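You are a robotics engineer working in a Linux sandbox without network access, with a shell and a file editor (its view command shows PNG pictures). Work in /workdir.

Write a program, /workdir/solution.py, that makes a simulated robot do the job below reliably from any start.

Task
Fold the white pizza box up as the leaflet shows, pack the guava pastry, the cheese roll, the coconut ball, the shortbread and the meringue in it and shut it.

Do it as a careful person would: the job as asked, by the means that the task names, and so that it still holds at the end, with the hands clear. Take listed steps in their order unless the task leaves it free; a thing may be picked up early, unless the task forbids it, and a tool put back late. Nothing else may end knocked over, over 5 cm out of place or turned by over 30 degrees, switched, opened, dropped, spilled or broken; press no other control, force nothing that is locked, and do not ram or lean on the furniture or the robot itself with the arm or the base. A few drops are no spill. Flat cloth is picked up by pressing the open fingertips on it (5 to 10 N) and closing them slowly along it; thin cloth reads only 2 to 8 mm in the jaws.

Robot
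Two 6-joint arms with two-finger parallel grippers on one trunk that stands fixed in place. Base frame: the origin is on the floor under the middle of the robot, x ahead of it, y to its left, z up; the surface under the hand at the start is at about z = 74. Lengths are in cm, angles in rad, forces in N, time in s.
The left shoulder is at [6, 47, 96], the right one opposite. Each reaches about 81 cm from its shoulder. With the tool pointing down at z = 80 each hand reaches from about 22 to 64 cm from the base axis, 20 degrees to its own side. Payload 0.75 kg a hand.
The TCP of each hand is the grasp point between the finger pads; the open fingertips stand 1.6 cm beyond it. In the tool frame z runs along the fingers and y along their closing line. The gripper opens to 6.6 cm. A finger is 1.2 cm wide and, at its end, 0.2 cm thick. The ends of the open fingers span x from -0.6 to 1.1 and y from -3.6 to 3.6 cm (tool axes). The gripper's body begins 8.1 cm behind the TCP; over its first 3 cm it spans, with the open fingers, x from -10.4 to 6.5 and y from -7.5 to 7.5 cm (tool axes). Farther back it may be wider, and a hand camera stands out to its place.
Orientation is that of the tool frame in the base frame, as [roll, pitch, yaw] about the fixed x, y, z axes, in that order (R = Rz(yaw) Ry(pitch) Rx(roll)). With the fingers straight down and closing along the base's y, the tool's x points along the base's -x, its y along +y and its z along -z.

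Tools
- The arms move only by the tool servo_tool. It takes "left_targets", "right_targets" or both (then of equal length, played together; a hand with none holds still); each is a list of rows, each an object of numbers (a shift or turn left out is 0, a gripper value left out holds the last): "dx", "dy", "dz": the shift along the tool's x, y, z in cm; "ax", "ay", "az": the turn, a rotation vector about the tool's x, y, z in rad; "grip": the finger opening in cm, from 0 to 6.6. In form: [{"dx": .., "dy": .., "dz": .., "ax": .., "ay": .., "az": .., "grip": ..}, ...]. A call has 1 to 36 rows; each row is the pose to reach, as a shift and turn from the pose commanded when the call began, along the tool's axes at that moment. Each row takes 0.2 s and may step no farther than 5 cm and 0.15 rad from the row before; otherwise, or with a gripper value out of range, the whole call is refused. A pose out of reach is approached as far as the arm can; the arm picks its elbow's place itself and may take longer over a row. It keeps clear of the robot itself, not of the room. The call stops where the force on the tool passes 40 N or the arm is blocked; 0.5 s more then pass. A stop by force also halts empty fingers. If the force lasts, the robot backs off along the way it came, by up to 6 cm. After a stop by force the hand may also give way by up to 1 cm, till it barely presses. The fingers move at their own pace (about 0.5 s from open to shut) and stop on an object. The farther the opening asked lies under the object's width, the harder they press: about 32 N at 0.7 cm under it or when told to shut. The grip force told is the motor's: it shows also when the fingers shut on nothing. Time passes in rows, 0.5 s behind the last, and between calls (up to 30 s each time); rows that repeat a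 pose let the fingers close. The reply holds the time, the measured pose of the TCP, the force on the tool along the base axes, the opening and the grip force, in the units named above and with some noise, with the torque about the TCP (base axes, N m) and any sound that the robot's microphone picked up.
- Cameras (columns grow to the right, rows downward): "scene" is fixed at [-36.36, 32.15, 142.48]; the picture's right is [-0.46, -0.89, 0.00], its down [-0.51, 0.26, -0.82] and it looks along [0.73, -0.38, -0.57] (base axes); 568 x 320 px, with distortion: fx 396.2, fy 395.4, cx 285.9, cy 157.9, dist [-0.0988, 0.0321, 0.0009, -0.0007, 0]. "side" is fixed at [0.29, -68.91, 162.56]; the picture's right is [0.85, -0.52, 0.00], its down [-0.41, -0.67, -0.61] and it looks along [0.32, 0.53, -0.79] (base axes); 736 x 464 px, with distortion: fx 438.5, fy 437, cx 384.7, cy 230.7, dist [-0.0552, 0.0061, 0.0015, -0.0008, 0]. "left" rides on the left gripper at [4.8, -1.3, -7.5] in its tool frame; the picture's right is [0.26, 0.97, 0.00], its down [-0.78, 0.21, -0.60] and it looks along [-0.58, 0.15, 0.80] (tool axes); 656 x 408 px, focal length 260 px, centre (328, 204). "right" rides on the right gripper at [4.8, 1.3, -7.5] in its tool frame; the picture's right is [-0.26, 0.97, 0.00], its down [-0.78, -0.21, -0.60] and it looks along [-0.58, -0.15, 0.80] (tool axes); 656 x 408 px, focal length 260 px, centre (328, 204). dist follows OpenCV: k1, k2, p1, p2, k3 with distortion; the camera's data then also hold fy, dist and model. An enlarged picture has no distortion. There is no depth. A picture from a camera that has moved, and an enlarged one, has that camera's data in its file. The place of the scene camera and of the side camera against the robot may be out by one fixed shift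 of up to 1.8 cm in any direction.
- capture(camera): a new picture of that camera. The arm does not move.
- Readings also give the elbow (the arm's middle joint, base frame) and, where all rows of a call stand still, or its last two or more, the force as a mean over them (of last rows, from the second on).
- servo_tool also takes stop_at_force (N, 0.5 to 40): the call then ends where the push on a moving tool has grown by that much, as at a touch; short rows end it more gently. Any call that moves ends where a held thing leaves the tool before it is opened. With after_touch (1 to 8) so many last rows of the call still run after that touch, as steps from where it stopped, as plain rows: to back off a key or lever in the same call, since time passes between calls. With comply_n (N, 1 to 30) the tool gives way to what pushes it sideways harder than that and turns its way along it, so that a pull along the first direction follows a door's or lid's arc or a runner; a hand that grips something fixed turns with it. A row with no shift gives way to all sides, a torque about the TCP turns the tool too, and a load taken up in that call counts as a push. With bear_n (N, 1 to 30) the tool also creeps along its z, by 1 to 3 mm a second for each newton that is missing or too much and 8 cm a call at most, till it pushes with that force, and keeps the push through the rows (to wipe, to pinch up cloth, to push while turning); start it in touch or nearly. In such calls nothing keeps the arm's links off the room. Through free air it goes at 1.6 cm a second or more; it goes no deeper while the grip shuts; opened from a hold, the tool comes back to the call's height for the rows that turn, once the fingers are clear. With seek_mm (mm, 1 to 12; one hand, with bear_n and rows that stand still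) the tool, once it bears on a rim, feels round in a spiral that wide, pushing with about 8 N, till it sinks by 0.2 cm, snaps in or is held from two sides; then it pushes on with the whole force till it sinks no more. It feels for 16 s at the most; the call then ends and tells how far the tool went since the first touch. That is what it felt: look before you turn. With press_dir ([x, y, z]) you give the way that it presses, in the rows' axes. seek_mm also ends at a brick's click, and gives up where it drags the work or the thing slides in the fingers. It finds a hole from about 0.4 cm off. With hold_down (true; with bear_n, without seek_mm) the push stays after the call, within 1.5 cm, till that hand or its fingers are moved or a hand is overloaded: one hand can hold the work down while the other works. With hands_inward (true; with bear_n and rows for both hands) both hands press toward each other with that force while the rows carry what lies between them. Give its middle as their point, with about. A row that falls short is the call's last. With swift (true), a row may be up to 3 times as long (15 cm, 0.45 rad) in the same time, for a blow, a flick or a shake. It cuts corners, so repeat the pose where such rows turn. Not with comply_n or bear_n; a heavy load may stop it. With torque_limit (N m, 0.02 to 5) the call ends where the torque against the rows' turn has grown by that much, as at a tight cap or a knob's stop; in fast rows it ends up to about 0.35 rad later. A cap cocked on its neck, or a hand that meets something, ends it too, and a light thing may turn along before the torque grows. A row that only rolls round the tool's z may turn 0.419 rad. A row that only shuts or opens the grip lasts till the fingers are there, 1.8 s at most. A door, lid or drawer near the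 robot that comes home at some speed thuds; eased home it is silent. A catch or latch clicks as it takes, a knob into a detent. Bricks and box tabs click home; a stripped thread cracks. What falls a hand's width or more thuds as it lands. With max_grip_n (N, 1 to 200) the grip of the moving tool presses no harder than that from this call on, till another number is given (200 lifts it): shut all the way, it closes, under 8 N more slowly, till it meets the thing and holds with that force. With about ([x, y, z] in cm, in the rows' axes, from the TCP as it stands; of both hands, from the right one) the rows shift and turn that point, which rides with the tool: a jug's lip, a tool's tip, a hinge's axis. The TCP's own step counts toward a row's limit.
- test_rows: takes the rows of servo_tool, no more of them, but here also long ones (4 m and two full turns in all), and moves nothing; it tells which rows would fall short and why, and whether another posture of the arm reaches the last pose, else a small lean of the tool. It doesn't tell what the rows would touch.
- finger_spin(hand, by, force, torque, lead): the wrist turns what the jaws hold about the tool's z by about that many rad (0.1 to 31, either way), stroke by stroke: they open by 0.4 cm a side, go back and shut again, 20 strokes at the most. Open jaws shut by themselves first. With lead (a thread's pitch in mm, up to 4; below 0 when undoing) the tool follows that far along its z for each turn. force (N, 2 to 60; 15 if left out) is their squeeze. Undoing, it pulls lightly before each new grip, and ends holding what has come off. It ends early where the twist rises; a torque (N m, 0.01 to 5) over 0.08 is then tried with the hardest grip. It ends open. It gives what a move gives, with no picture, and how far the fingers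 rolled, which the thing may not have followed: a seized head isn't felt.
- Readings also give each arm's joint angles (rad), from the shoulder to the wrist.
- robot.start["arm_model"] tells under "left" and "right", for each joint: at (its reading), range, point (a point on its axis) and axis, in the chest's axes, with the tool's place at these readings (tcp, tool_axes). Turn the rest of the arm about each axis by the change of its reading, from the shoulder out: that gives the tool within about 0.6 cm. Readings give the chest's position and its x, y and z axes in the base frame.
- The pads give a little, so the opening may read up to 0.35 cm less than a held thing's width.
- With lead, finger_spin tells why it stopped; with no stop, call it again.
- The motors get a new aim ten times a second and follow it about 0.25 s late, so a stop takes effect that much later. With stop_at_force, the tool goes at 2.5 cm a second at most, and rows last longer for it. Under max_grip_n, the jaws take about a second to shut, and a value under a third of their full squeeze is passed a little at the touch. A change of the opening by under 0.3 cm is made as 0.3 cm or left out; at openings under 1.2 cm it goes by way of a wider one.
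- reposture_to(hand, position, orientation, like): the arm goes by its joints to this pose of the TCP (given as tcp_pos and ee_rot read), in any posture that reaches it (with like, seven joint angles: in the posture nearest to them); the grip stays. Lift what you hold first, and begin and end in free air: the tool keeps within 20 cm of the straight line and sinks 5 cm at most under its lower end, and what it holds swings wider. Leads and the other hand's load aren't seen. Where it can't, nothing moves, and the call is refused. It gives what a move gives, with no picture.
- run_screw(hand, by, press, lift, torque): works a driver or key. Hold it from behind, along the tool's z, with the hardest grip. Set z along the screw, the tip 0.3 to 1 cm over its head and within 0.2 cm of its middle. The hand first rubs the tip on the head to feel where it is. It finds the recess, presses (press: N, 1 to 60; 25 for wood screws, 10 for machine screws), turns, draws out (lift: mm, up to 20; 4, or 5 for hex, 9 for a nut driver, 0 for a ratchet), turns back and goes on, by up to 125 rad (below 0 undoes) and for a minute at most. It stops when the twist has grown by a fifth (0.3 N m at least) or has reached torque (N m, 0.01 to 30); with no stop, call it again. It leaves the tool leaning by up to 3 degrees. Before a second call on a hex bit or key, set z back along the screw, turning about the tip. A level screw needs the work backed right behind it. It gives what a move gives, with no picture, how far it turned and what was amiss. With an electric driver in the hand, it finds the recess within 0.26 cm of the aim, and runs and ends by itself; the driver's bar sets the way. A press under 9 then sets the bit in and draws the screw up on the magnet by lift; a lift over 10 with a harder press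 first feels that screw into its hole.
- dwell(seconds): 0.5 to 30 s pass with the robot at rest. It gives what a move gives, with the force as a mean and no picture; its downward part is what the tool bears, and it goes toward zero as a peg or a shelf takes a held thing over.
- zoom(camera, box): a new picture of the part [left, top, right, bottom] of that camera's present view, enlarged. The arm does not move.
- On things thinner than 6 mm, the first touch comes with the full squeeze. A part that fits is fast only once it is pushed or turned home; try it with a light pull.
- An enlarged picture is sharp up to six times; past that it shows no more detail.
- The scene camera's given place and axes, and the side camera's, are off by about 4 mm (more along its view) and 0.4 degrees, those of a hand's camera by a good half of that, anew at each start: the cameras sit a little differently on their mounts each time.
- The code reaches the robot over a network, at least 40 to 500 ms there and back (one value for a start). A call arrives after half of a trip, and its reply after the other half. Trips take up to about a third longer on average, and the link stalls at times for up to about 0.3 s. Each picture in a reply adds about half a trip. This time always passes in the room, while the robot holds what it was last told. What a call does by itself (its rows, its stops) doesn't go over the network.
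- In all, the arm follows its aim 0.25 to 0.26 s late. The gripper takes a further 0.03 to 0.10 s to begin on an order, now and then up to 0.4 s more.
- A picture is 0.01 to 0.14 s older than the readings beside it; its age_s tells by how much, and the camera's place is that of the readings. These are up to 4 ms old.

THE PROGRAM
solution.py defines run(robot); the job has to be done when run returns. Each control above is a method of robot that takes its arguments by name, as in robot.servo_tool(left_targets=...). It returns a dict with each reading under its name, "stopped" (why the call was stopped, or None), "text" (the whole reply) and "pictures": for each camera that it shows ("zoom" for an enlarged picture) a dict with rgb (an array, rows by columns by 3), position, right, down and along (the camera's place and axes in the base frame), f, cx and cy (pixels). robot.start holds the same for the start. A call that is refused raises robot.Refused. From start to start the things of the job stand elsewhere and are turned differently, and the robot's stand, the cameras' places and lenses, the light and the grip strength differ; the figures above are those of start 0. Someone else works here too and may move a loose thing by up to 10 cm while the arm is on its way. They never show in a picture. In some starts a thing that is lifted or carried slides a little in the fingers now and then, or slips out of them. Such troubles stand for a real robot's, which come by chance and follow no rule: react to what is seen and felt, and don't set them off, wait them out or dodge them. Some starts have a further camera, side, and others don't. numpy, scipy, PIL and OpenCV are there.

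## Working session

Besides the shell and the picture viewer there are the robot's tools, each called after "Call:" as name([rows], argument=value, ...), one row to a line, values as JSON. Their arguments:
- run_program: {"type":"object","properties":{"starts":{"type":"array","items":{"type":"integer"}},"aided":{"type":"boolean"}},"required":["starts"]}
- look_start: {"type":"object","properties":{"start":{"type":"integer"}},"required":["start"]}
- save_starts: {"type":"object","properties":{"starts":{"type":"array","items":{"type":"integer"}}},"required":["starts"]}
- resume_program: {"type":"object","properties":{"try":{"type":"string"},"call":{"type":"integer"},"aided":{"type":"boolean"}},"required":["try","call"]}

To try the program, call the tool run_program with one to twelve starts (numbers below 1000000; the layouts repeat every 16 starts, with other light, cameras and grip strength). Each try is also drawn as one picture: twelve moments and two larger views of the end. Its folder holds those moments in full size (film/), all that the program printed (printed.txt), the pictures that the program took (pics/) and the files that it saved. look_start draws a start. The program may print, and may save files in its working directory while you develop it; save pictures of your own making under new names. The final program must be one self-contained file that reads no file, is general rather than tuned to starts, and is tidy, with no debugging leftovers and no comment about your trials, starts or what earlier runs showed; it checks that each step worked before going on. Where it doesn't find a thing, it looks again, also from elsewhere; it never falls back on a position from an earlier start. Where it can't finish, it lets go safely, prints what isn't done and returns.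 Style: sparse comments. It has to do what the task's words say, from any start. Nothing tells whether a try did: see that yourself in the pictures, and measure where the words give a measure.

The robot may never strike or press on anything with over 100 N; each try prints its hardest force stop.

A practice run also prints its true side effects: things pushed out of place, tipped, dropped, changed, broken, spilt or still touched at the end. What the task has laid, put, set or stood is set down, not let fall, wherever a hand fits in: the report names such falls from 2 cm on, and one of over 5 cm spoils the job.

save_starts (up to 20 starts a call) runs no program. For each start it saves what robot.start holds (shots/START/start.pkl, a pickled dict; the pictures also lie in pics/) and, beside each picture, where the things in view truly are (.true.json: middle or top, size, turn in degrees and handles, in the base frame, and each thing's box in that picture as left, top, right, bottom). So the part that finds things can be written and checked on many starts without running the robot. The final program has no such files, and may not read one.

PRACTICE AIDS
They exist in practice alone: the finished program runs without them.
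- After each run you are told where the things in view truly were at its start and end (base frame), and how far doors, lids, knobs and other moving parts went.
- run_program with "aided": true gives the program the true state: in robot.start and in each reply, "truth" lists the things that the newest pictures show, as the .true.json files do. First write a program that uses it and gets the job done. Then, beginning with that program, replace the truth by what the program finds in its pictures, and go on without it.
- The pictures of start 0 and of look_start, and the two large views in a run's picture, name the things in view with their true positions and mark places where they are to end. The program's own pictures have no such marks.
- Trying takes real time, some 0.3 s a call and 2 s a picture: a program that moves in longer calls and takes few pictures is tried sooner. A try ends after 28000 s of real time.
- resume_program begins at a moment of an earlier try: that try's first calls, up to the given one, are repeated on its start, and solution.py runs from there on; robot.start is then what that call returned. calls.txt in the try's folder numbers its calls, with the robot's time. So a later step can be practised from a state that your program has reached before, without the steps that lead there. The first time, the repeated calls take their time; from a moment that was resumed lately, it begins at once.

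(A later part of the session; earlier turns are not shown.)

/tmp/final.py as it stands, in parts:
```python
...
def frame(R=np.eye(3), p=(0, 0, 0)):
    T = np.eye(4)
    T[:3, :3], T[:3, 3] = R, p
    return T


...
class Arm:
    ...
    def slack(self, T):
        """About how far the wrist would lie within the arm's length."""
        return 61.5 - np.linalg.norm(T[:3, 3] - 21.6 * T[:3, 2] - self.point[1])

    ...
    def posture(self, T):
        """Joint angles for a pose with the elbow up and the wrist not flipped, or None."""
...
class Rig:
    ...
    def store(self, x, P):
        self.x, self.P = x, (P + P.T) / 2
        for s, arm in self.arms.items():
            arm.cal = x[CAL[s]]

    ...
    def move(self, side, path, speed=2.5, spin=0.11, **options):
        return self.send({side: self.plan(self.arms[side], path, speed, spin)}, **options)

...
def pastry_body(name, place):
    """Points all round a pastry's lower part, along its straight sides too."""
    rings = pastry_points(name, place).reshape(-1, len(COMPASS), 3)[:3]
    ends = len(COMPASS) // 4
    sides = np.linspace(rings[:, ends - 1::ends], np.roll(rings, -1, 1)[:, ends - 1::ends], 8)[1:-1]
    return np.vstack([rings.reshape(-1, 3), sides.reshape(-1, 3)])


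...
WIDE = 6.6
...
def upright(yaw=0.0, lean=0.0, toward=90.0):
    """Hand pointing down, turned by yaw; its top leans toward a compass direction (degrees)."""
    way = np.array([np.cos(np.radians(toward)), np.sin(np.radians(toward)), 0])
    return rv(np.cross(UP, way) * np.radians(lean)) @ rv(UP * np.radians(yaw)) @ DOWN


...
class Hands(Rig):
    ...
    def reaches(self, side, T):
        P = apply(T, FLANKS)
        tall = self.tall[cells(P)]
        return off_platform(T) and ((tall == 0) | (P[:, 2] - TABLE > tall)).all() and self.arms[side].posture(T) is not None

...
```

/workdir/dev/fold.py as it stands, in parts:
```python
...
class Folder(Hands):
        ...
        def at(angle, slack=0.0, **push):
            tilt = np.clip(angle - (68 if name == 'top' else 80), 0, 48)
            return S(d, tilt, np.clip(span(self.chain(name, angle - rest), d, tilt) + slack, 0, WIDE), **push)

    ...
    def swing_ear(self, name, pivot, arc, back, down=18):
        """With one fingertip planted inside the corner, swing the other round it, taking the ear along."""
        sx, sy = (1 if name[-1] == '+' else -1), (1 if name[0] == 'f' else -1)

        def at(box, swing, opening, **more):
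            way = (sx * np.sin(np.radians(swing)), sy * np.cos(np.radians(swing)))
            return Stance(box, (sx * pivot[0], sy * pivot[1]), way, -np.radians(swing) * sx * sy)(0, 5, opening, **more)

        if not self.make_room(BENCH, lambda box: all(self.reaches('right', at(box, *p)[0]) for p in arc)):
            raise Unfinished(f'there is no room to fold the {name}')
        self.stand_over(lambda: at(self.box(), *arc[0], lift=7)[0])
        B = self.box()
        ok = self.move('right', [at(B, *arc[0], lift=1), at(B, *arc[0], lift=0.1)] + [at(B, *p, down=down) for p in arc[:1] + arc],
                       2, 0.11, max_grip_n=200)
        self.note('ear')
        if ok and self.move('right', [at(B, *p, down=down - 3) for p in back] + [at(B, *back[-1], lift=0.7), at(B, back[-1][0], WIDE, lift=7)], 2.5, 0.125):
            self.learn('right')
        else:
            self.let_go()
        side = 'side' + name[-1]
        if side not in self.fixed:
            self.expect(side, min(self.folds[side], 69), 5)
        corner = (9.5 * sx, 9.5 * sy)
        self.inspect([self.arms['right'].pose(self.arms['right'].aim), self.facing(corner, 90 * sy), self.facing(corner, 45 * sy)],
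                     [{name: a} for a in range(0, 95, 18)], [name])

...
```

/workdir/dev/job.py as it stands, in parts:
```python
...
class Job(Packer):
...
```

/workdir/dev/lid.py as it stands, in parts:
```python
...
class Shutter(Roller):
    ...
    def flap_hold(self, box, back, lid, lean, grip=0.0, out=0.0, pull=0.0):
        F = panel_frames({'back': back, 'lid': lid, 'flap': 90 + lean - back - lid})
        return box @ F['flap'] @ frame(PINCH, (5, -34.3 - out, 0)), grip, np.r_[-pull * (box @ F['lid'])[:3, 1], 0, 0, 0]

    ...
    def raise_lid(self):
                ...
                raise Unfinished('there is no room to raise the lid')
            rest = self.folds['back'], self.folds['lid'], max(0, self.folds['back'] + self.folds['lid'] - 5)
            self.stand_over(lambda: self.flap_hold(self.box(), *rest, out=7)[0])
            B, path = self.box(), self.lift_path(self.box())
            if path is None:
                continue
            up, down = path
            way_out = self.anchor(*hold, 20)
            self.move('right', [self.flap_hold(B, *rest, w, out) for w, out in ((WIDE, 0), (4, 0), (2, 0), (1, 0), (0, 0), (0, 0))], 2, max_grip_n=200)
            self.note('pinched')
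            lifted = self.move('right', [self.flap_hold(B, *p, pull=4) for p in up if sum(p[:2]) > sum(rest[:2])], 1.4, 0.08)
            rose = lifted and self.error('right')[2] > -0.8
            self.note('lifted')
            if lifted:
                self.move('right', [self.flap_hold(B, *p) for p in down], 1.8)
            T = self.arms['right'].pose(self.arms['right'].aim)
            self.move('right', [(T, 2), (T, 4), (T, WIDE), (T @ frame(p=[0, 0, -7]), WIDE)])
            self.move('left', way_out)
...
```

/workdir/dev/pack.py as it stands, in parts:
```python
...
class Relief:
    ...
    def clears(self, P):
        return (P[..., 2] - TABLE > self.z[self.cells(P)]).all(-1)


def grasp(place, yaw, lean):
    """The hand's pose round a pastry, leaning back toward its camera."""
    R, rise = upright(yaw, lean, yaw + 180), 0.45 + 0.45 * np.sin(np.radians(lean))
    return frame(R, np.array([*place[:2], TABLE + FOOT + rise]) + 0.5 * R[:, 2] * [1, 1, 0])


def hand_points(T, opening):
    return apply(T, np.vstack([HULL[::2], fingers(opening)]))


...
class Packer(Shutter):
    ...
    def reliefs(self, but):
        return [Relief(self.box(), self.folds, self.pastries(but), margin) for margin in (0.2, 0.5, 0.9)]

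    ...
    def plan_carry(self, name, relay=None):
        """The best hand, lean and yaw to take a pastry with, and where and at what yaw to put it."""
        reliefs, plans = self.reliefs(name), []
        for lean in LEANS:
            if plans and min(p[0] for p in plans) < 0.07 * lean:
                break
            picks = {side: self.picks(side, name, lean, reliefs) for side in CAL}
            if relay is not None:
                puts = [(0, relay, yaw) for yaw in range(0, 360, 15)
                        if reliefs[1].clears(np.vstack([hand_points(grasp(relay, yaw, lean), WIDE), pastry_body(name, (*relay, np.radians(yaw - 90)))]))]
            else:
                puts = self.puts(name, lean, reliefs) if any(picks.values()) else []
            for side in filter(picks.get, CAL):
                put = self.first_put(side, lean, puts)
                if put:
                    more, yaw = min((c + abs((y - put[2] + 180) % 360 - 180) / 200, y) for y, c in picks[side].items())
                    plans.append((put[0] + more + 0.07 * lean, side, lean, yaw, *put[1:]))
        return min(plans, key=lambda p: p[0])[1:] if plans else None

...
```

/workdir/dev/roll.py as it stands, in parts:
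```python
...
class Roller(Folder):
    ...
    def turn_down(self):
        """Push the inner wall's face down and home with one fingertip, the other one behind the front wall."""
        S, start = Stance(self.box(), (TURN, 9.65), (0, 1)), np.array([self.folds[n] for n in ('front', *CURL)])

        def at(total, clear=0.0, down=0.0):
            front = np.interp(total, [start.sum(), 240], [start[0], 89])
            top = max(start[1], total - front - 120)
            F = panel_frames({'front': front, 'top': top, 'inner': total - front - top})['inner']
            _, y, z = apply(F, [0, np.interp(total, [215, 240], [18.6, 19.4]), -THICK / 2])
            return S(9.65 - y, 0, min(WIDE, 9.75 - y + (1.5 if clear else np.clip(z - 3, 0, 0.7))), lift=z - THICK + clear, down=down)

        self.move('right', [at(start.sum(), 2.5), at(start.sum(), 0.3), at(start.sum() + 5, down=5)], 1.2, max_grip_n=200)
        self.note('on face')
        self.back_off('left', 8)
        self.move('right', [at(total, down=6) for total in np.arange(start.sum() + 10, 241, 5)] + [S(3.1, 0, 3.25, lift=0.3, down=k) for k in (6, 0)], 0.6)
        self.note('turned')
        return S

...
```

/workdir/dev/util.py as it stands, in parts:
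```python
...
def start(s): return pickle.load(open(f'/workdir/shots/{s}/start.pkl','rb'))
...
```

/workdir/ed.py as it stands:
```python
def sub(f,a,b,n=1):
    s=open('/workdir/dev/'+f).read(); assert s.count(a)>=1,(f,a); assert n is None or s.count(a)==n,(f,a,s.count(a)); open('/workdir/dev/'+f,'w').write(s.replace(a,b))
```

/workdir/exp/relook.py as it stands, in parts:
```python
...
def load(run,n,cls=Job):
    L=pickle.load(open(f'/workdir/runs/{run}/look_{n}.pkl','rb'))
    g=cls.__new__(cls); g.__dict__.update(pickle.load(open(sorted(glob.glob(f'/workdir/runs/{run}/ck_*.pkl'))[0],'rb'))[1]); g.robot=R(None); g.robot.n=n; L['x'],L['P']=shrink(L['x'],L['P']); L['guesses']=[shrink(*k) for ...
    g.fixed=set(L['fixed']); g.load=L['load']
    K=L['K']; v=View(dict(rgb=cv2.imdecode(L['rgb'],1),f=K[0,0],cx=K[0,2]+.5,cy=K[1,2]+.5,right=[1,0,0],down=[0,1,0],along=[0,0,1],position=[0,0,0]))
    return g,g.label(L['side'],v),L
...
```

```bash
cd /workdir && cat > /tmp/e4.py <<'E'
import sys; sys.path[:0]=['/workdir']
from ed import sub
sub('fold.py',"""        if ok and self.move('right', [at(B, *p, down=down - 3) for p in back] + [at(B, *back[-1], lift=0.7), at(B, back[-1][0], WIDE, lift=7)], 2.5, 0.125):
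""","""        way_out = [at(B, *p, down=down - 3) for p in back] + [at(B, *back[-1], lift=0.7), at(B, back[-1][0], WIDE, lift=7)]
        if ok and self.move('right', way_out, 2.5, 0.125):
""")
sub('roll.py',"""np.arange(start.sum() + 10, 241, 5)] + [S(3.1""","""np.arange(start.sum() + 10, 241, 5)]
                  + [S(3.1""")
sub('lid.py',"""            self.move('right', [self.flap_hold(B, *rest, w, out) for w, out in ((WIDE, 0), (4, 0), (2, 0), (1, 0), (0, 0), (0, 0))], 2, max_grip_n=200)
""","""            self.move('right', [self.flap_hold(B, *rest, w) for w in (WIDE, 4, 2, 1, 0, 0)], 2, max_grip_n=200)
""")
sub('pack.py',"""                        if reliefs[1].clears(np.vstack([hand_points(grasp(relay, yaw, lean), WIDE), pastry_body(name, (*relay, np.radians(yaw - 90)))]))]
""","""                        if reliefs[1].clears(hand_points(grasp(relay, yaw, lean), WIDE))
                        and reliefs[1].clears(pastry_body(name, (*relay, np.radians(yaw - 90))))]
""")
E
python3 /tmp/e4.py; cat > /tmp/ov.py <<'E'
import sys; sys.path[:0]=['/workdir/dev']
from tracing import *
from job import *
import glob
for d in sorted(glob.glob('/workdir/runs/063_*')):
    g=Job.__new__(Job); g.__dict__.update(pickle.load(open(f'{d}/ck_12.pkl','rb'))[1]); g.store(g.x,g.P); a=g.arms['right']
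    print(d[-8:],[int(g.reaches('right',frame(upright(0),(x,y,103)))) for x,y in ((26,-42),(34,-42),(26,-10),(34,-10),(26,-28))],a.posture(frame(upright(0),(26,-42,103))), round(a.slack(frame(upright(0),(34,-10,103))),1))
E
python3 /tmp/ov.py
```

```text
start100 [1, 1, 1, 1, 1] [ 0.25 -0.5   2.09  0.05  1.48  0.19] 7.0Traceback (most recent call last):
  File "/tmp/ov.py", line 6, in <module>
    g=Job.__new__(Job); g.__dict__.update(pickle.load(open(f'{d}/ck_12.pkl','rb'))[1]); g.store(g.x,g.P); a=g.arms['right']
                                                      ~~~~^^^^^^^^^^^^^^^^^^^^^^^
FileNotFoundError: [Errno 2] No such file or directory: '/workdir/runs/063_start101/ck_12.pkl'
```

```bash
cd /workdir && sed -i "s#open(f'{d}/ck_12.pkl','rb')#open(sorted(glob.glob(d+'/ck_1??.pkl'))[0],'rb')#" /tmp/ov.py && python3 /tmp/ov.py && python3 build.py && python3 -c "import solution" && cp solution.py bak/final_0030.py && rm -rf bak/dev_0030 && cp -r dev bak/dev_0030
```

```text
start100 [1, 1, 1, 1, 1] [ 0.25 -0.5   2.08  0.05  1.48  0.19] 7.0
start101 [1, 1, 1, 1, 1] [ 0.25 -0.5   2.09  0.05  1.55  0.31] 7.0
start102 [1, 1, 1, 1, 1] [ 0.23 -0.5   2.09  0.02  1.57  0.18] 7.0
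start103 [1, 1, 1, 1, 1] [ 0.25 -0.5   2.09 -0.02  1.52  0.23] 7.0
start108 [1, 1, 1, 1, 1] [ 0.26 -0.5   2.09 -0.03  1.52  0.26] 7.0
start109 [1, 1, 1, 1, 1] [ 0.23 -0.5   2.09 -0.04  1.57  0.19] 7.0
start110 [1, 1, 1, 1, 1] [ 0.23 -0.5   2.09 -0.02  1.61  0.26] 7.0
start111 [1, 1, 1, 1, 1] [ 0.2  -0.49  2.09 -0.04  1.59  0.17] 7.0
_start96 [1, 1, 1, 1, 1] [ 0.25 -0.5   2.08 -0.    1.52  0.27] 7.0
_start97 [1, 1, 1, 1, 1] [ 0.23 -0.5   2.09  0.01  1.54  0.2 ] 7.0
_start98 [1, 1, 1, 1, 1] [ 0.24 -0.5   2.09 -0.03  1.57  0.21] 7.0
_start99 [1, 1, 1, 1, 1] [ 0.25 -0.5   2.09  0.07  1.53  0.27] 7.0
unused [] attrs {'CORNER'} lines 2301
```

Call:
run_program(starts=[112,113,114,115,116,117,118,119,120,121,122,123], aided=false)

```text
start 112: the program ran to its end; ended at 1439 s after 565 calls; force stops 1, the hardest at 40 N; side effects: none; picture: runs/070_start112/film.png
truly, at the start (base frame, cm): white pizza box middle [34.7, -21.6, 74.1], turned 157.0 degrees; guava pastry middle [41.7, 31.8, 75.4], turned 167.0 degrees; white pizza box inside top [34.6, -21.8, 74.3], turned 157.0 degrees; cheese roll middle [33.4, 33.5, 75.5], turned 167.0 degrees; coconut ball middle [39.1, 23.5, 75.8], turned 162.0 degrees; shortbread middle [30.2, 23.1, 75.3], turned 162.0 degrees; meringue middle [36.6, 15.2, 75.9], turned 164.0 degrees; baking sheet middle [35.1, 24.7, 74.4], turned 163.0 degrees; white pizza box right front ear middle [27.1, -5.0, 74.1], turned to -0.0 degrees (shut 90.0, open 0.0); white pizza box wall top middle [40.6, -8.0, 74.1], turned to -0.0 degrees (shut 90.0, open 0.0); white pizza box front wall middle [39.5, -10.5, 74.1], turned to -0.0 degrees (shut 90.0, open 0.0); white pizza box inner wall middle [41.7, -5.6, 74.1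], turned to 0.0 degrees (shut 90.0, open 0.0); white pizza box right side middle [22.3, -16.2, 74.1], turned to 0.0 degrees (shut 90.0, open 0.0); white pizza box left front ear middle [52.0, -15.8, 74.1], turned to -0.0 degrees (shut 90.0, open 0.0); white pizza box right back ear middle [17.5, -27.3, 74.1], turned to 0.0 degrees (shut 90.0, open 0.0); white pizza box back wall middle [29.9, -32.7, 74.1], turned to -0.0 degrees (shut 90.0, open 0.0)
truly, at the end (base frame, cm): white pizza box middle [32.2, -9.7, 74.1], turned -179.0 degrees; guava pastry middle [38.3, -7.8, 75.3], turned 166.0 degrees; white pizza box inside top [32.2, -9.9, 74.3], turned -179.0 degrees; cheese roll middle [25.7, -6.0, 75.4], turned 91.0 degrees; coconut ball middle [32.7, -12.9, 75.7], turned 167.0 degrees; shortbread middle [33.1, -7.2, 75.2], turned 162.0 degrees; meringue middle [26.7, -13.7, 75.8], turned 169.0 degrees; baking sheet middle [35.1, 24.7, 74.4], turned 163.0 degrees; white pizza box wall top middle [32.1, -0.3, 79.0], turned to 82.1 degrees (shut 90.0, open 0.0); white pizza box front wall middle [32.1, 0.0, 76.6], turned to 89.5 degrees (shut 90.0, open 0.0); white pizza box inner wall middle [32.2, -0.7, 76.7], turned to 97.0 degrees (shut 90.0, open 0.0); white pizza box right front ear middle [23.9, -0.4, 76.6], turned to 89.6 degrees (shut 90.0, open 0.0); white pizza box lid flap middle [32.2, -1.2, 76.3], turned to 85.8 degrees (shut 90.0, open 0.0); white pizza box left front ear middle [40.4, -0.3, 76.6], turned to 89.6 degrees (shut 90.0, open 0.0); white pizza box back wall middle [32.3, -19.4, 76.6], turned to 88.0 degrees (shut 90.0, open 0.0); white pizza box right back ear middle [23.9, -19.1, 76.6], turned to 90.3 degrees (shut 90.0, open 0.0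)
truly, parts that move: white pizza box right front ear turns from 90 (shut) to 0 (open) degrees: -0 at the start, -17.7 to 149.3 on the way, 89.6 at the end; white pizza box wall top turns from 90 (shut) to 0 (open) degrees: -0 at the start, -0 to 154.1 on the way, 82.1 at the end; white pizza box front wall turns from 90 (shut) to 0 (open) degrees: -0 at the start, -0.2 to 91.5 on the way, 89.5 at the end; white pizza box inner wall turns from 90 (shut) to 0 (open) degrees: 0 at the start, -0.5 to 109 on the way, 97 at the end; white pizza box right side turns from 90 (shut) to 0 (open) degrees: 0 at the start, 0 to 142.6 on the way, 89.5 at the end; white pizza box left front ear turns from 90 (shut) to 0 (open) degrees: -0 at the start, -18.9 to 145.1 on the way, 89.6 at the end; white pizza box right back ear turns from 90 (shut) to 0 (open) degrees: 0 at the start, -17.7 to 172 on the way, 90.3 at the end; white pizza box back wall turns from 90 (shut) to 0 (open) degrees: -0 at the start, -0.2 to 90.5 on the way, 88 at the end
The box is folded, packed and shut.

start 113: the program ran to its end; ended at 1260 s after 515 calls; force stops 2, the hardest at 40 N; side effects: none; picture: runs/070_start113/film.png
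truly, at the start (base frame, cm): white pizza box middle [35.5, -13.8, 74.1], turned 169.0 degrees; guava pastry middle [63.7, 12.5, 75.4], turned 73.0 degrees; white pizza box inside top [35.5, -14.0, 74.3], turned 169.0 degrees; cheese roll middle [65.9, 20.6, 75.5], turned 73.0 degrees; coconut ball middle [55.6, 15.6, 75.8], turned 69.0 degrees; shortbread middle [55.8, 24.5, 75.3], turned 68.0 degrees; meringue middle [47.5, 18.7, 75.9], turned 70.0 degrees; white pizza box front wall middle [37.9, -2.0, 74.1], turned to -0.0 degrees (shut 90.0, open 0.0); white pizza box wall top middle [38.4, 0.7, 74.1], turned to -0.0 degrees (shut 90.0, open 0.0); white pizza box inner wall middle [38.9, 3.4, 74.1], turned to 0.0 degrees (shut 90.0, open 0.0); white pizza box right side middle [22.2, -11.2, 74.1], turned to 0.0 degrees (shut 90.0, open 0.0); white pizza box right front ear middle [24.6, 0.8, 74.1], turned to -0.0 degrees (shut 90.0, open 0.0); white pizza box left side middle [48.8, -16.5, 74.1], turned to 0.0 degrees (shut 90.0, open 0.0); white pizza box left front ear middle [51.2, -4.4, 74.1], turned to -0.0 degrees (shut 90.0, open 0.0); white pizza box back wall middle [33.2, -25.7, 74.1], turned to -0.0 degrees (shut 90.0, open 0.0); white pizza box right back ear middle [19.9, -23.0, 74.1], turned to 0.0 degrees (shut 90.0, open 0.0)
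truly, at the end (base frame, cm): white pizza box middle [32.2, -10.0, 74.1], turned 180.0 degrees; guava pastry middle [32.2, -13.8, 75.3], turned -1.0 degrees; white pizza box inside top [32.2, -10.2, 74.3], turned 180.0 degrees; cheese roll middle [32.3, -6.4, 75.4], turned 0.0 degrees; coconut ball middle [26.7, -12.8, 75.7], turned 59.0 degrees; shortbread middle [26.0, -7.6, 75.2], turned 68.0 degrees; meringue middle [37.9, -5.5, 75.8], turned 75.0 degrees; white pizza box wall top middle [32.3, -0.7, 79.0], turned to 82.5 degrees (shut 90.0, open 0.0); white pizza box front wall middle [32.3, -0.3, 76.6], turned to 89.5 degrees (shut 90.0, open 0.0); white pizza box inner wall middle [32.3, -1.0, 76.7], turned to 96.6 degrees (shut 90.0, open 0.0); white pizza box lid flap middle [32.3, -1.5, 76.3], turned to 85.2 degrees (shut 90.0, open 0.0); baking sheet middle [57.1, 19.5, 74.4], turned 69.0 degrees; white pizza box back wall middle [32.1, -19.8, 76.6], turned to 87.5 degrees (shut 90.0, open 0.0); white pizza box left front ear middle [40.5, -0.7, 76.6], turned to 89.6 degrees (shut 90.0, open 0.0); white pizza box right back ear middle [23.7, -19.3, 76.6], turned to 89.7 degrees (shut 90.0, open 0.0); white pizza box left back ear middle [40.6, -19.4, 76.6], turned to 89.7 degrees (shut 90.0, open 0.0)
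truly, parts that move: white pizza box front wall turns from 90 (shut) to 0 (open) degrees: -0 at the start, -0.2 to 98.9 on the way, 89.5 at the end; white pizza box wall top turns from 90 (shut) to 0 (open) degrees: -0 at the start, -0 to 154 on the way, 82.5 at the end; white pizza box inner wall turns from 90 (shut) to 0 (open) degrees: 0 at the start, -0.4 to 102.9 on the way, 96.6 at the end; white pizza box right side turns from 90 (shut) to 0 (open) degrees: 0 at the start, 0 to 142.4 on the way, 89.6 at the end; white pizza box right front ear turns from 90 (shut) to 0 (open) degrees: -0 at the start, -17 to 149.6 on the way, 89.6 at the end; white pizza box left side turns from 90 (shut) to 0 (open) degrees: 0 at the start, 0 to 141.9 on the way, 89.6 at the end; white pizza box left front ear turns from 90 (shut) to 0 (open) degrees: -0 at the start, -15.8 to 143 on the way, 89.6 at the end; white pizza box back wall turns from 90 (shut) to 0 (open) degrees: -0 at the start, -0.6 to 90.5 on the way, 87.5 at the end
The box is folded, packed and shut.

start 114: the program ran to its end; ended at 1415 s after 563 calls; force stops 2, the hardest at 46 N; side effects: none; picture: runs/070_start114/film.png
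truly, at the start (base frame, cm): white pizza box middle [33.9, -20.3, 74.1], turned -173.0 degrees; guava pastry middle [49.7, 5.0, 75.4], turned 72.0 degrees; white pizza box inside top [33.9, -20.4, 74.3], turned -173.0 degrees; cheese roll middle [52.1, 13.1, 75.5], turned 72.0 degrees; coconut ball middle [41.6, 8.4, 75.8], turned 67.0 degrees; shortbread middle [42.0, 17.3, 75.3], turned 67.0 degrees; meringue middle [33.6, 11.7, 75.9], turned 69.0 degrees; baking sheet middle [43.2, 12.2, 74.4], turned 67.0 degrees; white pizza box inner wall middle [31.9, -2.9, 74.1], turned to 0.0 degrees (shut 90.0, open 0.0); white pizza box left side middle [47.4, -18.7, 74.1], turned to 0.0 degrees (shut 90.0, open 0.0); white pizza box wall top middle [32.2, -5.6, 74.1], turned to -0.0 degrees (shut 90.0, open 0.0); white pizza box front wall middle [32.5, -8.3, 74.1], turned to -0.0 degrees (shut 90.0, open 0.0); white pizza box back wall middle [35.3, -32.3, 74.1], turned to -0.0 degrees (shut 90.0, open 0.0); white pizza box left front ear middle [46.0, -6.6, 74.1], turned to -0.0 degrees (shut 90.0, open 0.0); white pizza box right side middle [20.4, -21.8, 74.1], turned to 0.0 degrees (shut 90.0, open 0.0); white pizza box left back ear middle [48.7, -30.7, 74.1], turned to 0.0 degrees (shut 90.0, open 0.0)
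truly, at the end (base frame, cm): white pizza box middle [31.5, -10.1, 74.1], turned -177.0 degrees; cheese roll middle [24.8, -6.3, 75.4], turned 92.0 degrees; coconut ball middle [25.3, -14.7, 75.7], turned 170.0 degrees; shortbread middle [32.0, -5.9, 75.2], turned 71.0 degrees; meringue middle [37.5, -7.5, 75.8], turned 66.0 degrees; baking sheet middle [43.2, 12.2, 74.4], turned 67.0 degrees; white pizza box wall top middle [31.0, -0.8, 78.9], turned to 93.7 degrees (shut 90.0, open 0.0); white pizza box front wall middle [31.0, -0.4, 76.6], turned to 89.4 degrees (shut 90.0, open 0.0); white pizza box inner wall middle [31.0, -1.2, 76.6], turned to 85.4 degrees (shut 90.0, open 0.0); white pizza box left front ear middle [39.3, -0.4, 76.6], turned to 89.6 degrees (shut 90.0, open 0.0); white pizza box lid flap middle [31.1, -1.6, 76.3], turned to 85.2 degrees (shut 90.0, open 0.0); white pizza box right front ear middle [22.8, -1.2, 76.6], turned to 89.6 degrees (shut 90.0, open 0.0); white pizza box back wall middle [32.0, -19.9, 76.6], turned to 87.5 degrees (shut 90.0, open 0.0); white pizza box right back ear middle [23.5, -19.9, 76.6], turned to 89.4 degrees (shut 90.0, open 0.0); white pizza box left back ear middle [40.4, -19.0, 76.6], turned to 89.4 degrees (shut 90.0, open 0.0); leaflet middle [64.8, -31.6, 87.3], turned -89.0 degrees
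truly, parts that move: white pizza box inner wall turns from 90 (shut) to 0 (open) degrees: 0 at the start, -0.9 to 109 on the way, 85.4 at the end; white pizza box left side turns from 90 (shut) to 0 (open) degrees: 0 at the start, 0 to 141.8 on the way, 89.6 at the end; white pizza box wall top turns from 90 (shut) to 0 (open) degrees: -0 at the start, -0 to 151.2 on the way, 93.7 at the end; white pizza box front wall turns from 90 (shut) to 0 (open) degrees: -0 at the start, -0.2 to 108.9 on the way, 89.4 at the end; white pizza box back wall turns from 90 (shut) to 0 (open) degrees: -0 at the start, -0.5 to 87.5 on the way, 87.5 at the end; white pizza box left front ear turns from 90 (shut) to 0 (open) degrees: -0 at the start, -15.1 to 149.9 on the way, 89.6 at the end; white pizza box right side turns from 90 (shut) to 0 (open) degrees: 0 at the start, 0 to 142.7 on the way, 89.6 at the end; white pizza box left back ear turns from 90 (shut) to 0 (open) degrees: 0 at the start, -15.1 to 170 on the way, 89.4 at the end
The box is folded, packed and shut.

start 115: the program ran to its end; ended at 1369 s after 542 calls; force stops 2, the hardest at 42 N; side effects: none; picture: runs/070_start115/film.png
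truly, at the start (base frame, cm): white pizza box middle [34.3, -25.3, 74.1], turned -166.0 degrees; guava pastry middle [36.3, 13.4, 75.4], turned -40.0 degrees; white pizza box inside top [34.3, -25.4, 74.3], turned -166.0 degrees; cheese roll middle [42.9, 8.1, 75.5], turned -40.0 degrees; coconut ball middle [42.4, 19.6, 75.8], turned -45.0 degrees; shortbread middle [50.5, 15.9, 75.3], turned -45.0 degrees; meringue middle [48.5, 25.8, 75.9], turned -43.0 degrees; white pizza box inner wall middle [30.1, -8.3, 74.1], turned to 0.0 degrees (shut 90.0, open 0.0); white pizza box wall top middle [30.7, -10.9, 74.1], turned to -0.0 degrees (shut 90.0, open 0.0); white pizza box front wall middle [31.4, -13.5, 74.1], turned to -0.0 degrees (shut 90.0, open 0.0); white pizza box right front ear middle [18.2, -16.6, 74.1], turned to -0.0 degrees (shut 90.0, open 0.0); baking sheet middle [45.4, 16.7, 74.4], turned -44.0 degrees; white pizza box left front ear middle [44.5, -10.1, 74.1], turned to -0.0 degrees (shut 90.0, open 0.0); white pizza box right side middle [21.1, -28.5, 74.1], turned to 0.0 degrees (shut 90.0, open 0.0); white pizza box left side middle [47.4, -22.0, 74.1], turned to 0.0 degrees (shut 90.0, open 0.0); white pizza box back wall middle [37.1, -37.0, 74.1], turned to -0.0 degrees (shut 90.0, open 0.0)
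truly, at the end (base frame, cm): white pizza box middle [31.8, -9.6, 74.1], turned 177.0 degrees; guava pastry middle [25.1, -6.8, 75.3], turned -78.0 degrees; white pizza box inside top [31.8, -9.7, 74.3], turned 177.0 degrees; cheese roll middle [38.3, -6.2, 75.4], turned 27.0 degrees; coconut ball middle [31.9, -13.6, 75.7], turned -49.0 degrees; shortbread middle [31.6, -5.5, 75.2], turned -49.0 degrees; meringue middle [25.7, -12.9, 75.8], turned -43.0 degrees; baking sheet middle [45.4, 16.7, 74.4], turned -44.0 degrees; white pizza box wall top middle [32.3, -0.2, 78.9], turned to 93.6 degrees (shut 90.0, open 0.0); white pizza box front wall middle [32.4, 0.1, 76.6], turned to 89.4 degrees (shut 90.0, open 0.0); white pizza box right front ear middle [24.1, 0.3, 76.6], turned to 89.6 degrees (shut 90.0, open 0.0); white pizza box inner wall middle [32.3, -0.6, 76.6], turned to 85.5 degrees (shut 90.0, open 0.0); white pizza box lid flap middle [32.3, -1.0, 76.6], turned to 86.3 degrees (shut 90.0, open 0.0); white pizza box back wall middle [31.2, -19.3, 76.6], turned to 87.8 degrees (shut 90.0, open 0.0); white pizza box left front ear middle [40.6, -0.7, 76.6], turned to 89.6 degrees (shut 90.0, open 0.0); white pizza box left back ear middle [39.7, -19.4, 76.6], turned to 89.5 degrees (shut 90.0, open 0.0)
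truly, parts that move: white pizza box inner wall turns from 90 (shut) to 0 (open) degrees: 0 at the start, -0.2 to 109 on the way, 85.5 at the end; white pizza box wall top turns from 90 (shut) to 0 (open) degrees: -0 at the start, -0 to 151.5 on the way, 93.6 at the end; white pizza box front wall turns from 90 (shut) to 0 (open) degrees: -0 at the start, -0.2 to 91.8 on the way, 89.4 at the end; white pizza box right front ear turns from 90 (shut) to 0 (open) degrees: -0 at the start, -25.1 to 147.9 on the way, 89.6 at the end; white pizza box left front ear turns from 90 (shut) to 0 (open) degrees: -0 at the start, -22.4 to 142.5 on the way, 89.6 at the end; white pizza box right side turns from 90 (shut) to 0 (open) degrees: 0 at the start, 0 to 145.4 on the way, 89.6 at the end; white pizza box left side turns from 90 (shut) to 0 (open) degrees: 0 at the start, 0 to 143.9 on the way, 89.6 at the end; white pizza box back wall turns from 90 (shut) to 0 (open) degrees: -0 at the start, -0.3 to 90.5 on the way, 87.8 at the end
The box is folded, packed and shut.

start 116: the program ran to its end; ended at 1440 s after 507 calls; force stops 0; side effects: none; picture: runs/070_start116/film.png
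truly, at the start (base frame, cm): white pizza box middle [43.6, -21.5, 74.1], turned 156.0 degrees; guava pastry middle [42.4, 24.2, 75.4], turned -165.0 degrees; white pizza box inside top [43.5, -21.7, 74.3], turned 156.0 degrees; cheese roll middle [34.3, 21.8, 75.5], turned -165.0 degrees; coconut ball middle [44.0, 15.6, 75.8], turned -170.0 degrees; shortbread middle [36.3, 11.1, 75.3], turned -171.0 degrees; meringue middle [45.5, 7.0, 75.9], turned -168.0 degrees; baking sheet middle [39.9, 14.8, 74.4], turned -170.0 degrees; white pizza box right front ear middle [36.1, -4.8, 74.1], turned to -0.0 degrees (shut 90.0, open 0.0); white pizza box right side middle [31.2, -16.0, 74.1], turned to 0.0 degrees (shut 90.0, open 0.0); white pizza box right back ear middle [26.4, -27.0, 74.1], turned to 0.0 degrees (shut 90.0, open 0.0); white pizza box inner wall middle [50.7, -5.5, 74.1], turned to 0.0 degrees (shut 90.0, open 0.0); white pizza box wall top middle [49.6, -7.9, 74.1], turned to -0.0 degrees (shut 90.0, open 0.0); white pizza box front wall middle [48.5, -10.4, 74.1], turned to -0.0 degrees (shut 90.0, open 0.0); white pizza box back wall middle [38.7, -32.6, 74.1], turned to -0.0 degrees (shut 90.0, open 0.0); white pizza box right lid wing middle [22.4, -38.3, 74.1], turned to 0.0 degrees (shut 90.0, open 0.0)
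truly, at the end (base frame, cm): white pizza box middle [32.6, -12.0, 74.1], turned -180.0 degrees; guava pastry middle [32.7, -15.7, 75.3], turned -165.0 degrees; cheese roll middle [27.0, -8.2, 75.4], turned -180.0 degrees; coconut ball middle [39.4, -9.7, 75.7], turned -173.0 degrees; shortbread middle [33.1, -8.5, 75.2], turned -168.0 degrees; meringue middle [26.3, -16.3, 75.8], turned -71.0 degrees; baking sheet middle [39.3, 16.0, 74.4], turned -172.0 degrees; white pizza box back wall middle [32.7, -21.8, 76.6], turned to 87.6 degrees (shut 90.0, open 0.0); white pizza box right back ear middle [24.2, -21.4, 76.6], turned to 89.8 degrees (shut 90.0, open 0.0); white pizza box wall top middle [32.5, -2.6, 79.0], turned to 83.6 degrees (shut 90.0, open 0.0); white pizza box left back ear middle [41.1, -21.3, 76.6], turned to 89.7 degrees (shut 90.0, open 0.0); white pizza box front wall middle [32.5, -2.3, 76.6], turned to 89.4 degrees (shut 90.0, open 0.0); white pizza box inner wall middle [32.5, -3.0, 76.7], turned to 95.5 degrees (shut 90.0, open 0.0); white pizza box right front ear middle [24.3, -2.7, 76.6], turned to 89.6 degrees (shut 90.0, open 0.0); white pizza box lid flap middle [32.5, -3.5, 76.3], turned to 85.3 degrees (shut 90.0, open 0.0); white pizza box left front ear middle [40.8, -2.6, 76.6], turned to 89.6 degrees (shut 90.0, open 0.0)
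truly, parts that move: white pizza box right front ear turns from 90 (shut) to 0 (open) degrees: -0 at the start, -10.6 to 148.5 on the way, 89.6 at the end; white pizza box right side turns from 90 (shut) to 0 (open) degrees: 0 at the start, 0 to 139.6 on the way, 89.6 at the end; white pizza box right back ear turns from 90 (shut) to 0 (open) degrees: 0 at the start, -10.6 to 172 on the way, 89.8 at the end; white pizza box inner wall turns from 90 (shut) to 0 (open) degrees: 0 at the start, -0.6 to 108.7 on the way, 95.5 at the end; white pizza box wall top turns from 90 (shut) to 0 (open) degrees: -0 at the start, -0 to 151.9 on the way, 83.6 at the end; white pizza box front wall turns from 90 (shut) to 0 (open) degrees: -0 at the start, -0.2 to 91.6 on the way, 89.4 at the end; white pizza box back wall turns from 90 (shut) to 0 (open) degrees: -0 at the start, -0.8 to 87.8 on the way, 87.6 at the end; white pizza box right lid wing turns from 90 (shut) to 0 (open) degrees: 0 at the start, 0 to 172 on the way, 93.9 at the end
The box is folded, packed and shut.

start 117: the program ran to its end; ended at 1285 s after 469 calls; force stops 0; side effects: none; picture: runs/070_start117/film.png
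truly, at the start (base frame, cm): white pizza box middle [37.7, -28.2, 74.1], turned -170.0 degrees; guava pastry middle [42.3, 21.3, 75.4], turned -165.0 degrees; white pizza box inside top [37.7, -28.4, 74.3], turned -170.0 degrees; cheese roll middle [34.2, 18.8, 75.5], turned -165.0 degrees; coconut ball middle [43.9, 12.7, 75.8], turned -170.0 degrees; shortbread middle [36.2, 8.2, 75.3], turned -170.0 degrees; meringue middle [45.5, 4.2, 75.9], turned -168.0 degrees; white pizza box front wall middle [35.7, -16.3, 74.1], turned to -0.0 degrees (shut 90.0, open 0.0); white pizza box wall top middle [35.2, -13.6, 74.1], turned to -0.0 degrees (shut 90.0, open 0.0); white pizza box inner wall middle [34.8, -11.0, 74.1], turned to 0.0 degrees (shut 90.0, open 0.0); white pizza box left front ear middle [49.0, -13.9, 74.1], turned to -0.0 degrees (shut 90.0, open 0.0); baking sheet middle [39.8, 11.9, 74.4], turned -169.0 degrees; white pizza box left side middle [51.1, -26.0, 74.1], turned to 0.0 degrees (shut 90.0, open 0.0); white pizza box right front ear middle [22.3, -18.4, 74.1], turned to -0.0 degrees (shut 90.0, open 0.0); white pizza box right side middle [24.3, -30.5, 74.1], turned to 0.0 degrees (shut 90.0, open 0.0); white pizza box back wall middle [39.7, -40.1, 74.1], turned to -0.0 degrees (shut 90.0, open 0.0)
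truly, at the end (base frame, cm): white pizza box middle [31.6, -13.8, 74.1], turned 179.0 degrees; guava pastry middle [32.2, -10.8, 75.3], turned 164.0 degrees; white pizza box inside top [31.6, -14.0, 74.3], turned 179.0 degrees; cheese roll middle [26.1, -10.1, 75.4], turned -179.0 degrees; coconut ball middle [26.0, -17.1, 75.7], turned -171.0 degrees; shortbread middle [37.7, -18.0, 75.2], turned 94.0 degrees; meringue middle [31.4, -18.0, 75.8], turned 161.0 degrees; baking sheet middle [39.8, 11.9, 74.4], turned -169.0 degrees; white pizza box back wall middle [31.5, -23.6, 76.6], turned to 87.5 degrees (shut 90.0, open 0.0); white pizza box right back ear middle [23.1, -23.1, 76.6], turned to 89.5 degrees (shut 90.0, open 0.0); white pizza box left back ear middle [40.0, -23.3, 76.6], turned to 89.5 degrees (shut 90.0, open 0.0); white pizza box wall top middle [31.7, -4.5, 79.0], turned to 88.0 degrees (shut 90.0, open 0.0); white pizza box front wall middle [31.7, -4.1, 76.6], turned to 89.4 degrees (shut 90.0, open 0.0); white pizza box inner wall middle [31.7, -4.9, 76.6], turned to 91.2 degrees (shut 90.0, open 0.0); white pizza box right front ear middle [23.5, -4.4, 76.6], turned to 89.6 degrees (shut 90.0, open 0.0); white pizza box lid flap middle [31.7, -5.3, 76.3], turned to 85.2 degrees (shut 90.0, open 0.0)
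truly, parts that move: white pizza box front wall turns from 90 (shut) to 0 (open) degrees: -0 at the start, -0.2 to 91.8 on the way, 89.4 at the end; white pizza box wall top turns from 90 (shut) to 0 (open) degrees: -0 at the start, -0 to 149.5 on the way, 88 at the end; white pizza box inner wall turns from 90 (shut) to 0 (open) degrees: 0 at the start, -0.2 to 109.8 on the way, 91.2 at the end; white pizza box left front ear turns from 90 (shut) to 0 (open) degrees: -0 at the start, -24.1 to 145.2 on the way, 89.6 at the end; white pizza box left side turns from 90 (shut) to 0 (open) degrees: 0 at the start, 0 to 145 on the way, 89.6 at the end; white pizza box right front ear turns from 90 (shut) to 0 (open) degrees: -0 at the start, -18 to 148.5 on the way, 89.6 at the end; white pizza box right side turns from 90 (shut) to 0 (open) degrees: 0 at the start, 0 to 142.8 on the way, 89.6 at the end; white pizza box back wall turns from 90 (shut) to 0 (open) degrees: -0 at the start, -0.6 to 90.5 on the way, 87.5 at the end
The box is folded, packed and shut.

start 118: the program ran to its end; ended at 1340 s after 529 calls; force stops 2, the hardest at 40 N; side effects: none; picture: runs/070_start118/film.png
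truly, at the start (base frame, cm): white pizza box middle [39.6, -26.8, 74.1], turned -178.0 degrees; guava pastry middle [58.7, 1.4, 75.4], turned 97.0 degrees; white pizza box inside top [39.6, -27.0, 74.3], turned -178.0 degrees; cheese roll middle [57.5, 9.8, 75.5], turned 97.0 degrees; coconut ball middle [50.1, 1.1, 75.8], turned 92.0 degrees; shortbread middle [46.7, 9.3, 75.3], turned 92.0 degrees; meringue middle [41.4, 0.7, 75.9], turned 94.0 degrees; baking sheet middle [49.9, 5.3, 74.4], turned 92.0 degrees; white pizza box inner wall middle [38.9, -9.3, 74.1], turned to 0.0 degrees (shut 90.0, open 0.0); white pizza box back wall middle [40.1, -38.9, 74.1], turned to -0.0 degrees (shut 90.0, open 0.0); white pizza box wall top middle [39.0, -12.0, 74.1], turned to -0.0 degrees (shut 90.0, open 0.0); white pizza box front wall middle [39.1, -14.7, 74.1], turned to -0.0 degrees (shut 90.0, open 0.0); white pizza box right side middle [26.1, -27.4, 74.1], turned to 0.0 degrees (shut 90.0, open 0.0); white pizza box left side middle [53.2, -26.2, 74.1], turned to 0.0 degrees (shut 90.0, open 0.0); white pizza box right back ear middle [26.6, -39.4, 74.1], turned to 0.0 degrees (shut 90.0, open 0.0); white pizza box left back ear middle [53.7, -38.2, 74.1], turned to 0.0 degrees (shut 90.0, open 0.0)
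truly, at the end (base frame, cm): white pizza box middle [32.9, -15.5, 74.1], turned -179.0 degrees; guava pastry middle [32.7, -14.2, 75.3], turned 92.0 degrees; white pizza box inside top [32.9, -15.7, 74.3], turned -179.0 degrees; cheese roll middle [26.5, -11.7, 75.4], turned -13.0 degrees; coconut ball middle [39.4, -19.9, 75.7], turned 50.0 degrees; shortbread middle [26.8, -19.8, 75.2], turned -57.0 degrees; meringue middle [39.0, -12.1, 75.8], turned 75.0 degrees; white pizza box back wall middle [33.1, -25.2, 76.6], turned to 88.4 degrees (shut 90.0, open 0.0); white pizza box right back ear middle [24.7, -25.0, 76.6], turned to 89.6 degrees (shut 90.0, open 0.0); white pizza box left back ear middle [41.6, -24.7, 76.6], turned to 89.5 degrees (shut 90.0, open 0.0); white pizza box lid middle [33.0, -16.1, 78.6], turned to 93.7 degrees (shut 90.0, open 0.0); baking sheet middle [49.9, 5.3, 74.4], turned 92.0 degrees; white pizza box wall top middle [32.8, -6.1, 78.9], turned to 92.7 degrees (shut 90.0, open 0.0); white pizza box front wall middle [32.7, -5.8, 76.6], turned to 89.4 degrees (shut 90.0, open 0.0); white pizza box right lid wing middle [22.4, -16.1, 76.7], turned to 94.3 degrees (shut 90.0, open 0.0); white pizza box inner wall middle [32.8, -6.5, 76.6], turned to 86.5 degrees (shut 90.0, open 0.0)
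truly, parts that move: white pizza box inner wall turns from 90 (shut) to 0 (open) degrees: 0 at the start, -0.1 to 107 on the way, 86.5 at the end; white pizza box back wall turns from 90 (shut) to 0 (open) degrees: -0 at the start, -0.3 to 90.5 on the way, 88.4 at the end; white pizza box wall top turns from 90 (shut) to 0 (open) degrees: -0 at the start, -0.1 to 152.4 on the way, 92.7 at the end; white pizza box front wall turns from 90 (shut) to 0 (open) degrees: -0 at the start, -0.2 to 91.7 on the way, 89.4 at the end; white pizza box right side turns from 90 (shut) to 0 (open) degrees: 0 at the start, 0 to 142.9 on the way, 89.5 at the end; white pizza box left side turns from 90 (shut) to 0 (open) degrees: 0 at the start, 0 to 142.9 on the way, 89.5 at the end; white pizza box right back ear turns from 90 (shut) to 0 (open) degrees: 0 at the start, -18.5 to 172 on the way, 89.6 at the end; white pizza box left back ear turns from 90 (shut) to 0 (open) degrees: 0 at the start, -17.9 to 172 on the way, 89.5 at the end
The box is folded, packed and shut.

start 119: the program ran to its end; ended at 1299 s after 465 calls; force stops 0; side effects: none; picture: runs/070_start119/film.png
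truly, at the start (base frame, cm): white pizza box middle [36.3, -27.1, 74.1], turned 166.0 degrees; guava pastry middle [47.1, 19.9, 75.4], turned -130.0 degrees; white pizza box inside top [36.2, -27.3, 74.3], turned 166.0 degrees; cheese roll middle [41.9, 13.3, 75.5], turned -130.0 degrees; coconut ball middle [53.4, 13.9, 75.8], turned -135.0 degrees; shortbread middle [49.7, 5.7, 75.3], turned -135.0 degrees; meringue middle [59.6, 7.8, 75.9], turned -133.0 degrees; white pizza box front wall middle [39.2, -15.4, 74.1], turned to -0.0 degrees (shut 90.0, open 0.0); white pizza box right front ear middle [26.1, -12.0, 74.1], turned to -0.0 degrees (shut 90.0, open 0.0); white pizza box wall top middle [39.8, -12.7, 74.1], turned to -0.0 degrees (shut 90.0, open 0.0); white pizza box inner wall middle [40.5, -10.1, 74.1], turned to 0.0 degrees (shut 90.0, open 0.0); white pizza box right side middle [23.1, -23.8, 74.1], turned to 0.0 degrees (shut 90.0, open 0.0); white pizza box left front ear middle [52.4, -18.5, 74.1], turned to -0.0 degrees (shut 90.0, open 0.0); white pizza box left side middle [49.4, -30.4, 74.1], turned to 0.0 degrees (shut 90.0, open 0.0); white pizza box right back ear middle [20.2, -35.5, 74.1], turned to 0.0 degrees (shut 90.0, open 0.0); white pizza box back wall middle [33.4, -38.8, 74.1], turned to -0.0 degrees (shut 90.0, open 0.0)
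truly, at the end (base frame, cm): white pizza box middle [32.0, -9.9, 74.1], turned -180.0 degrees; guava pastry middle [25.9, -13.9, 75.3], turned -119.0 degrees; white pizza box inside top [32.0, -10.1, 74.3], turned -180.0 degrees; cheese roll middle [25.8, -5.9, 75.4], turned -90.0 degrees; coconut ball middle [31.9, -7.5, 75.7], turned -140.0 degrees; shortbread middle [36.6, -5.9, 75.2], turned -129.0 degrees; meringue middle [31.9, -13.9, 75.8], turned -163.0 degrees; white pizza box wall top middle [31.9, -0.6, 79.0], turned to 84.0 degrees (shut 90.0, open 0.0); white pizza box front wall middle [31.9, -0.2, 76.6], turned to 89.4 degrees (shut 90.0, open 0.0); baking sheet middle [50.4, 10.8, 74.4], turned -134.0 degrees; white pizza box inner wall middle [32.0, -0.9, 76.7], turned to 95.1 degrees (shut 90.0, open 0.0); white pizza box lid flap middle [32.0, -1.4, 76.3], turned to 85.8 degrees (shut 90.0, open 0.0); white pizza box right front ear middle [23.7, -0.6, 76.6], turned to 89.6 degrees (shut 90.0, open 0.0); white pizza box left front ear middle [40.2, -0.5, 76.6], turned to 89.6 degrees (shut 90.0, open 0.0); white pizza box back wall middle [32.1, -19.6, 76.6], turned to 88.0 degrees (shut 90.0, open 0.0); white pizza box right back ear middle [23.6, -19.3, 76.6], turned to 90.2 degrees (shut 90.0, open 0.0)
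truly, parts that move: white pizza box front wall turns from 90 (shut) to 0 (open) degrees: -0 at the start, -0.2 to 91.5 on the way, 89.4 at the end; white pizza box right front ear turns from 90 (shut) to 0 (open) degrees: -0 at the start, -22.8 to 149.4 on the way, 89.6 at the end; white pizza box wall top turns from 90 (shut) to 0 (open) degrees: -0 at the start, -0 to 151.2 on the way, 84 at the end; white pizza box inner wall turns from 90 (shut) to 0 (open) degrees: 0 at the start, -0.1 to 106 on the way, 95.1 at the end; white pizza box right side turns from 90 (shut) to 0 (open) degrees: 0 at the start, 0 to 144.4 on the way, 89.6 at the end; white pizza box left front ear turns from 90 (shut) to 0 (open) degrees: -0 at the start, -16.3 to 144.7 on the way, 89.6 at the end; white pizza box left side turns from 90 (shut) to 0 (open) degrees: 0 at the start, 0 to 142.2 on the way, 89.6 at the end; white pizza box right back ear turns from 90 (shut) to 0 (open) degrees: 0 at the start, -22.8 to 172 on the way, 90.2 at the end
The box is folded, packed and shut.

start 120: the program ran to its end; ended at 1187 s after 488 calls; force stops 0; side effects: none; picture: runs/070_start120/film.png
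truly, at the start (base frame, cm): white pizza box middle [43.4, -13.2, 74.1], turned -178.0 degrees; guava pastry middle [43.5, 31.8, 75.4], turned 164.0 degrees; white pizza box inside top [43.4, -13.4, 74.3], turned -178.0 degrees; cheese roll middle [35.3, 33.9, 75.5], turned 164.0 degrees; coconut ball middle [40.5, 23.6, 75.8], turned 159.0 degrees; shortbread middle [31.5, 23.7, 75.3], turned 159.0 degrees; meringue middle [37.4, 15.5, 75.9], turned 161.0 degrees; white pizza box right front ear middle [29.4, -1.5, 74.1], turned to -0.0 degrees (shut 90.0, open 0.0); white pizza box front wall middle [43.0, -1.1, 74.1], turned to -0.0 degrees (shut 90.0, open 0.0); white pizza box wall top middle [42.9, 1.6, 74.1], turned to -0.0 degrees (shut 90.0, open 0.0); white pizza box inner wall middle [42.8, 4.3, 74.1], turned to 0.0 degrees (shut 90.0, open 0.0); white pizza box right side middle [29.9, -13.7, 74.1], turned to 0.0 degrees (shut 90.0, open 0.0); baking sheet middle [36.5, 25.1, 74.4], turned 159.0 degrees; white pizza box left front ear middle [56.5, -0.5, 74.1], turned to -0.0 degrees (shut 90.0, open 0.0); white pizza box right back ear middle [30.3, -25.7, 74.1], turned to 0.0 degrees (shut 90.0, open 0.0); white pizza box left side middle [57.0, -12.7, 74.1], turned to 0.0 degrees (shut 90.0, open 0.0)
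truly, at the end (base frame, cm): white pizza box middle [32.2, -8.5, 74.1], turned -180.0 degrees; white pizza box inside top [32.2, -8.7, 74.3], turned -180.0 degrees; cheese roll middle [32.2, -4.7, 75.4], turned 89.0 degrees; baking sheet middle [36.5, 25.1, 74.4], turned 159.0 degrees; white pizza box wall top middle [32.1, 0.9, 78.9], turned to 91.0 degrees (shut 90.0, open 0.0); white pizza box front wall middle [32.1, 1.2, 76.6], turned to 89.4 degrees (shut 90.0, open 0.0); white pizza box inner wall middle [32.1, 0.5, 76.6], turned to 88.1 degrees (shut 90.0, open 0.0); white pizza box lid flap middle [32.1, 0.0, 76.7], turned to 86.3 degrees (shut 90.0, open 0.0); white pizza box right front ear middle [23.8, 0.8, 76.6], turned to 89.6 degrees (shut 90.0, open 0.0); white pizza box left front ear middle [40.3, 0.9, 76.6], turned to 89.6 degrees (shut 90.0, open 0.0); white pizza box back wall middle [32.2, -18.3, 76.6], turned to 87.6 degrees (shut 90.0, open 0.0); white pizza box right back ear middle [23.7, -17.9, 76.6], turned to 89.4 degrees (shut 90.0, open 0.0); white pizza box left back ear middle [40.7, -17.8, 76.6], turned to 90.2 degrees (shut 90.0, open 0.0); white pizza box lid middle [32.2, -9.2, 78.8], turned to 93.4 degrees (shut 90.0, open 0.0)
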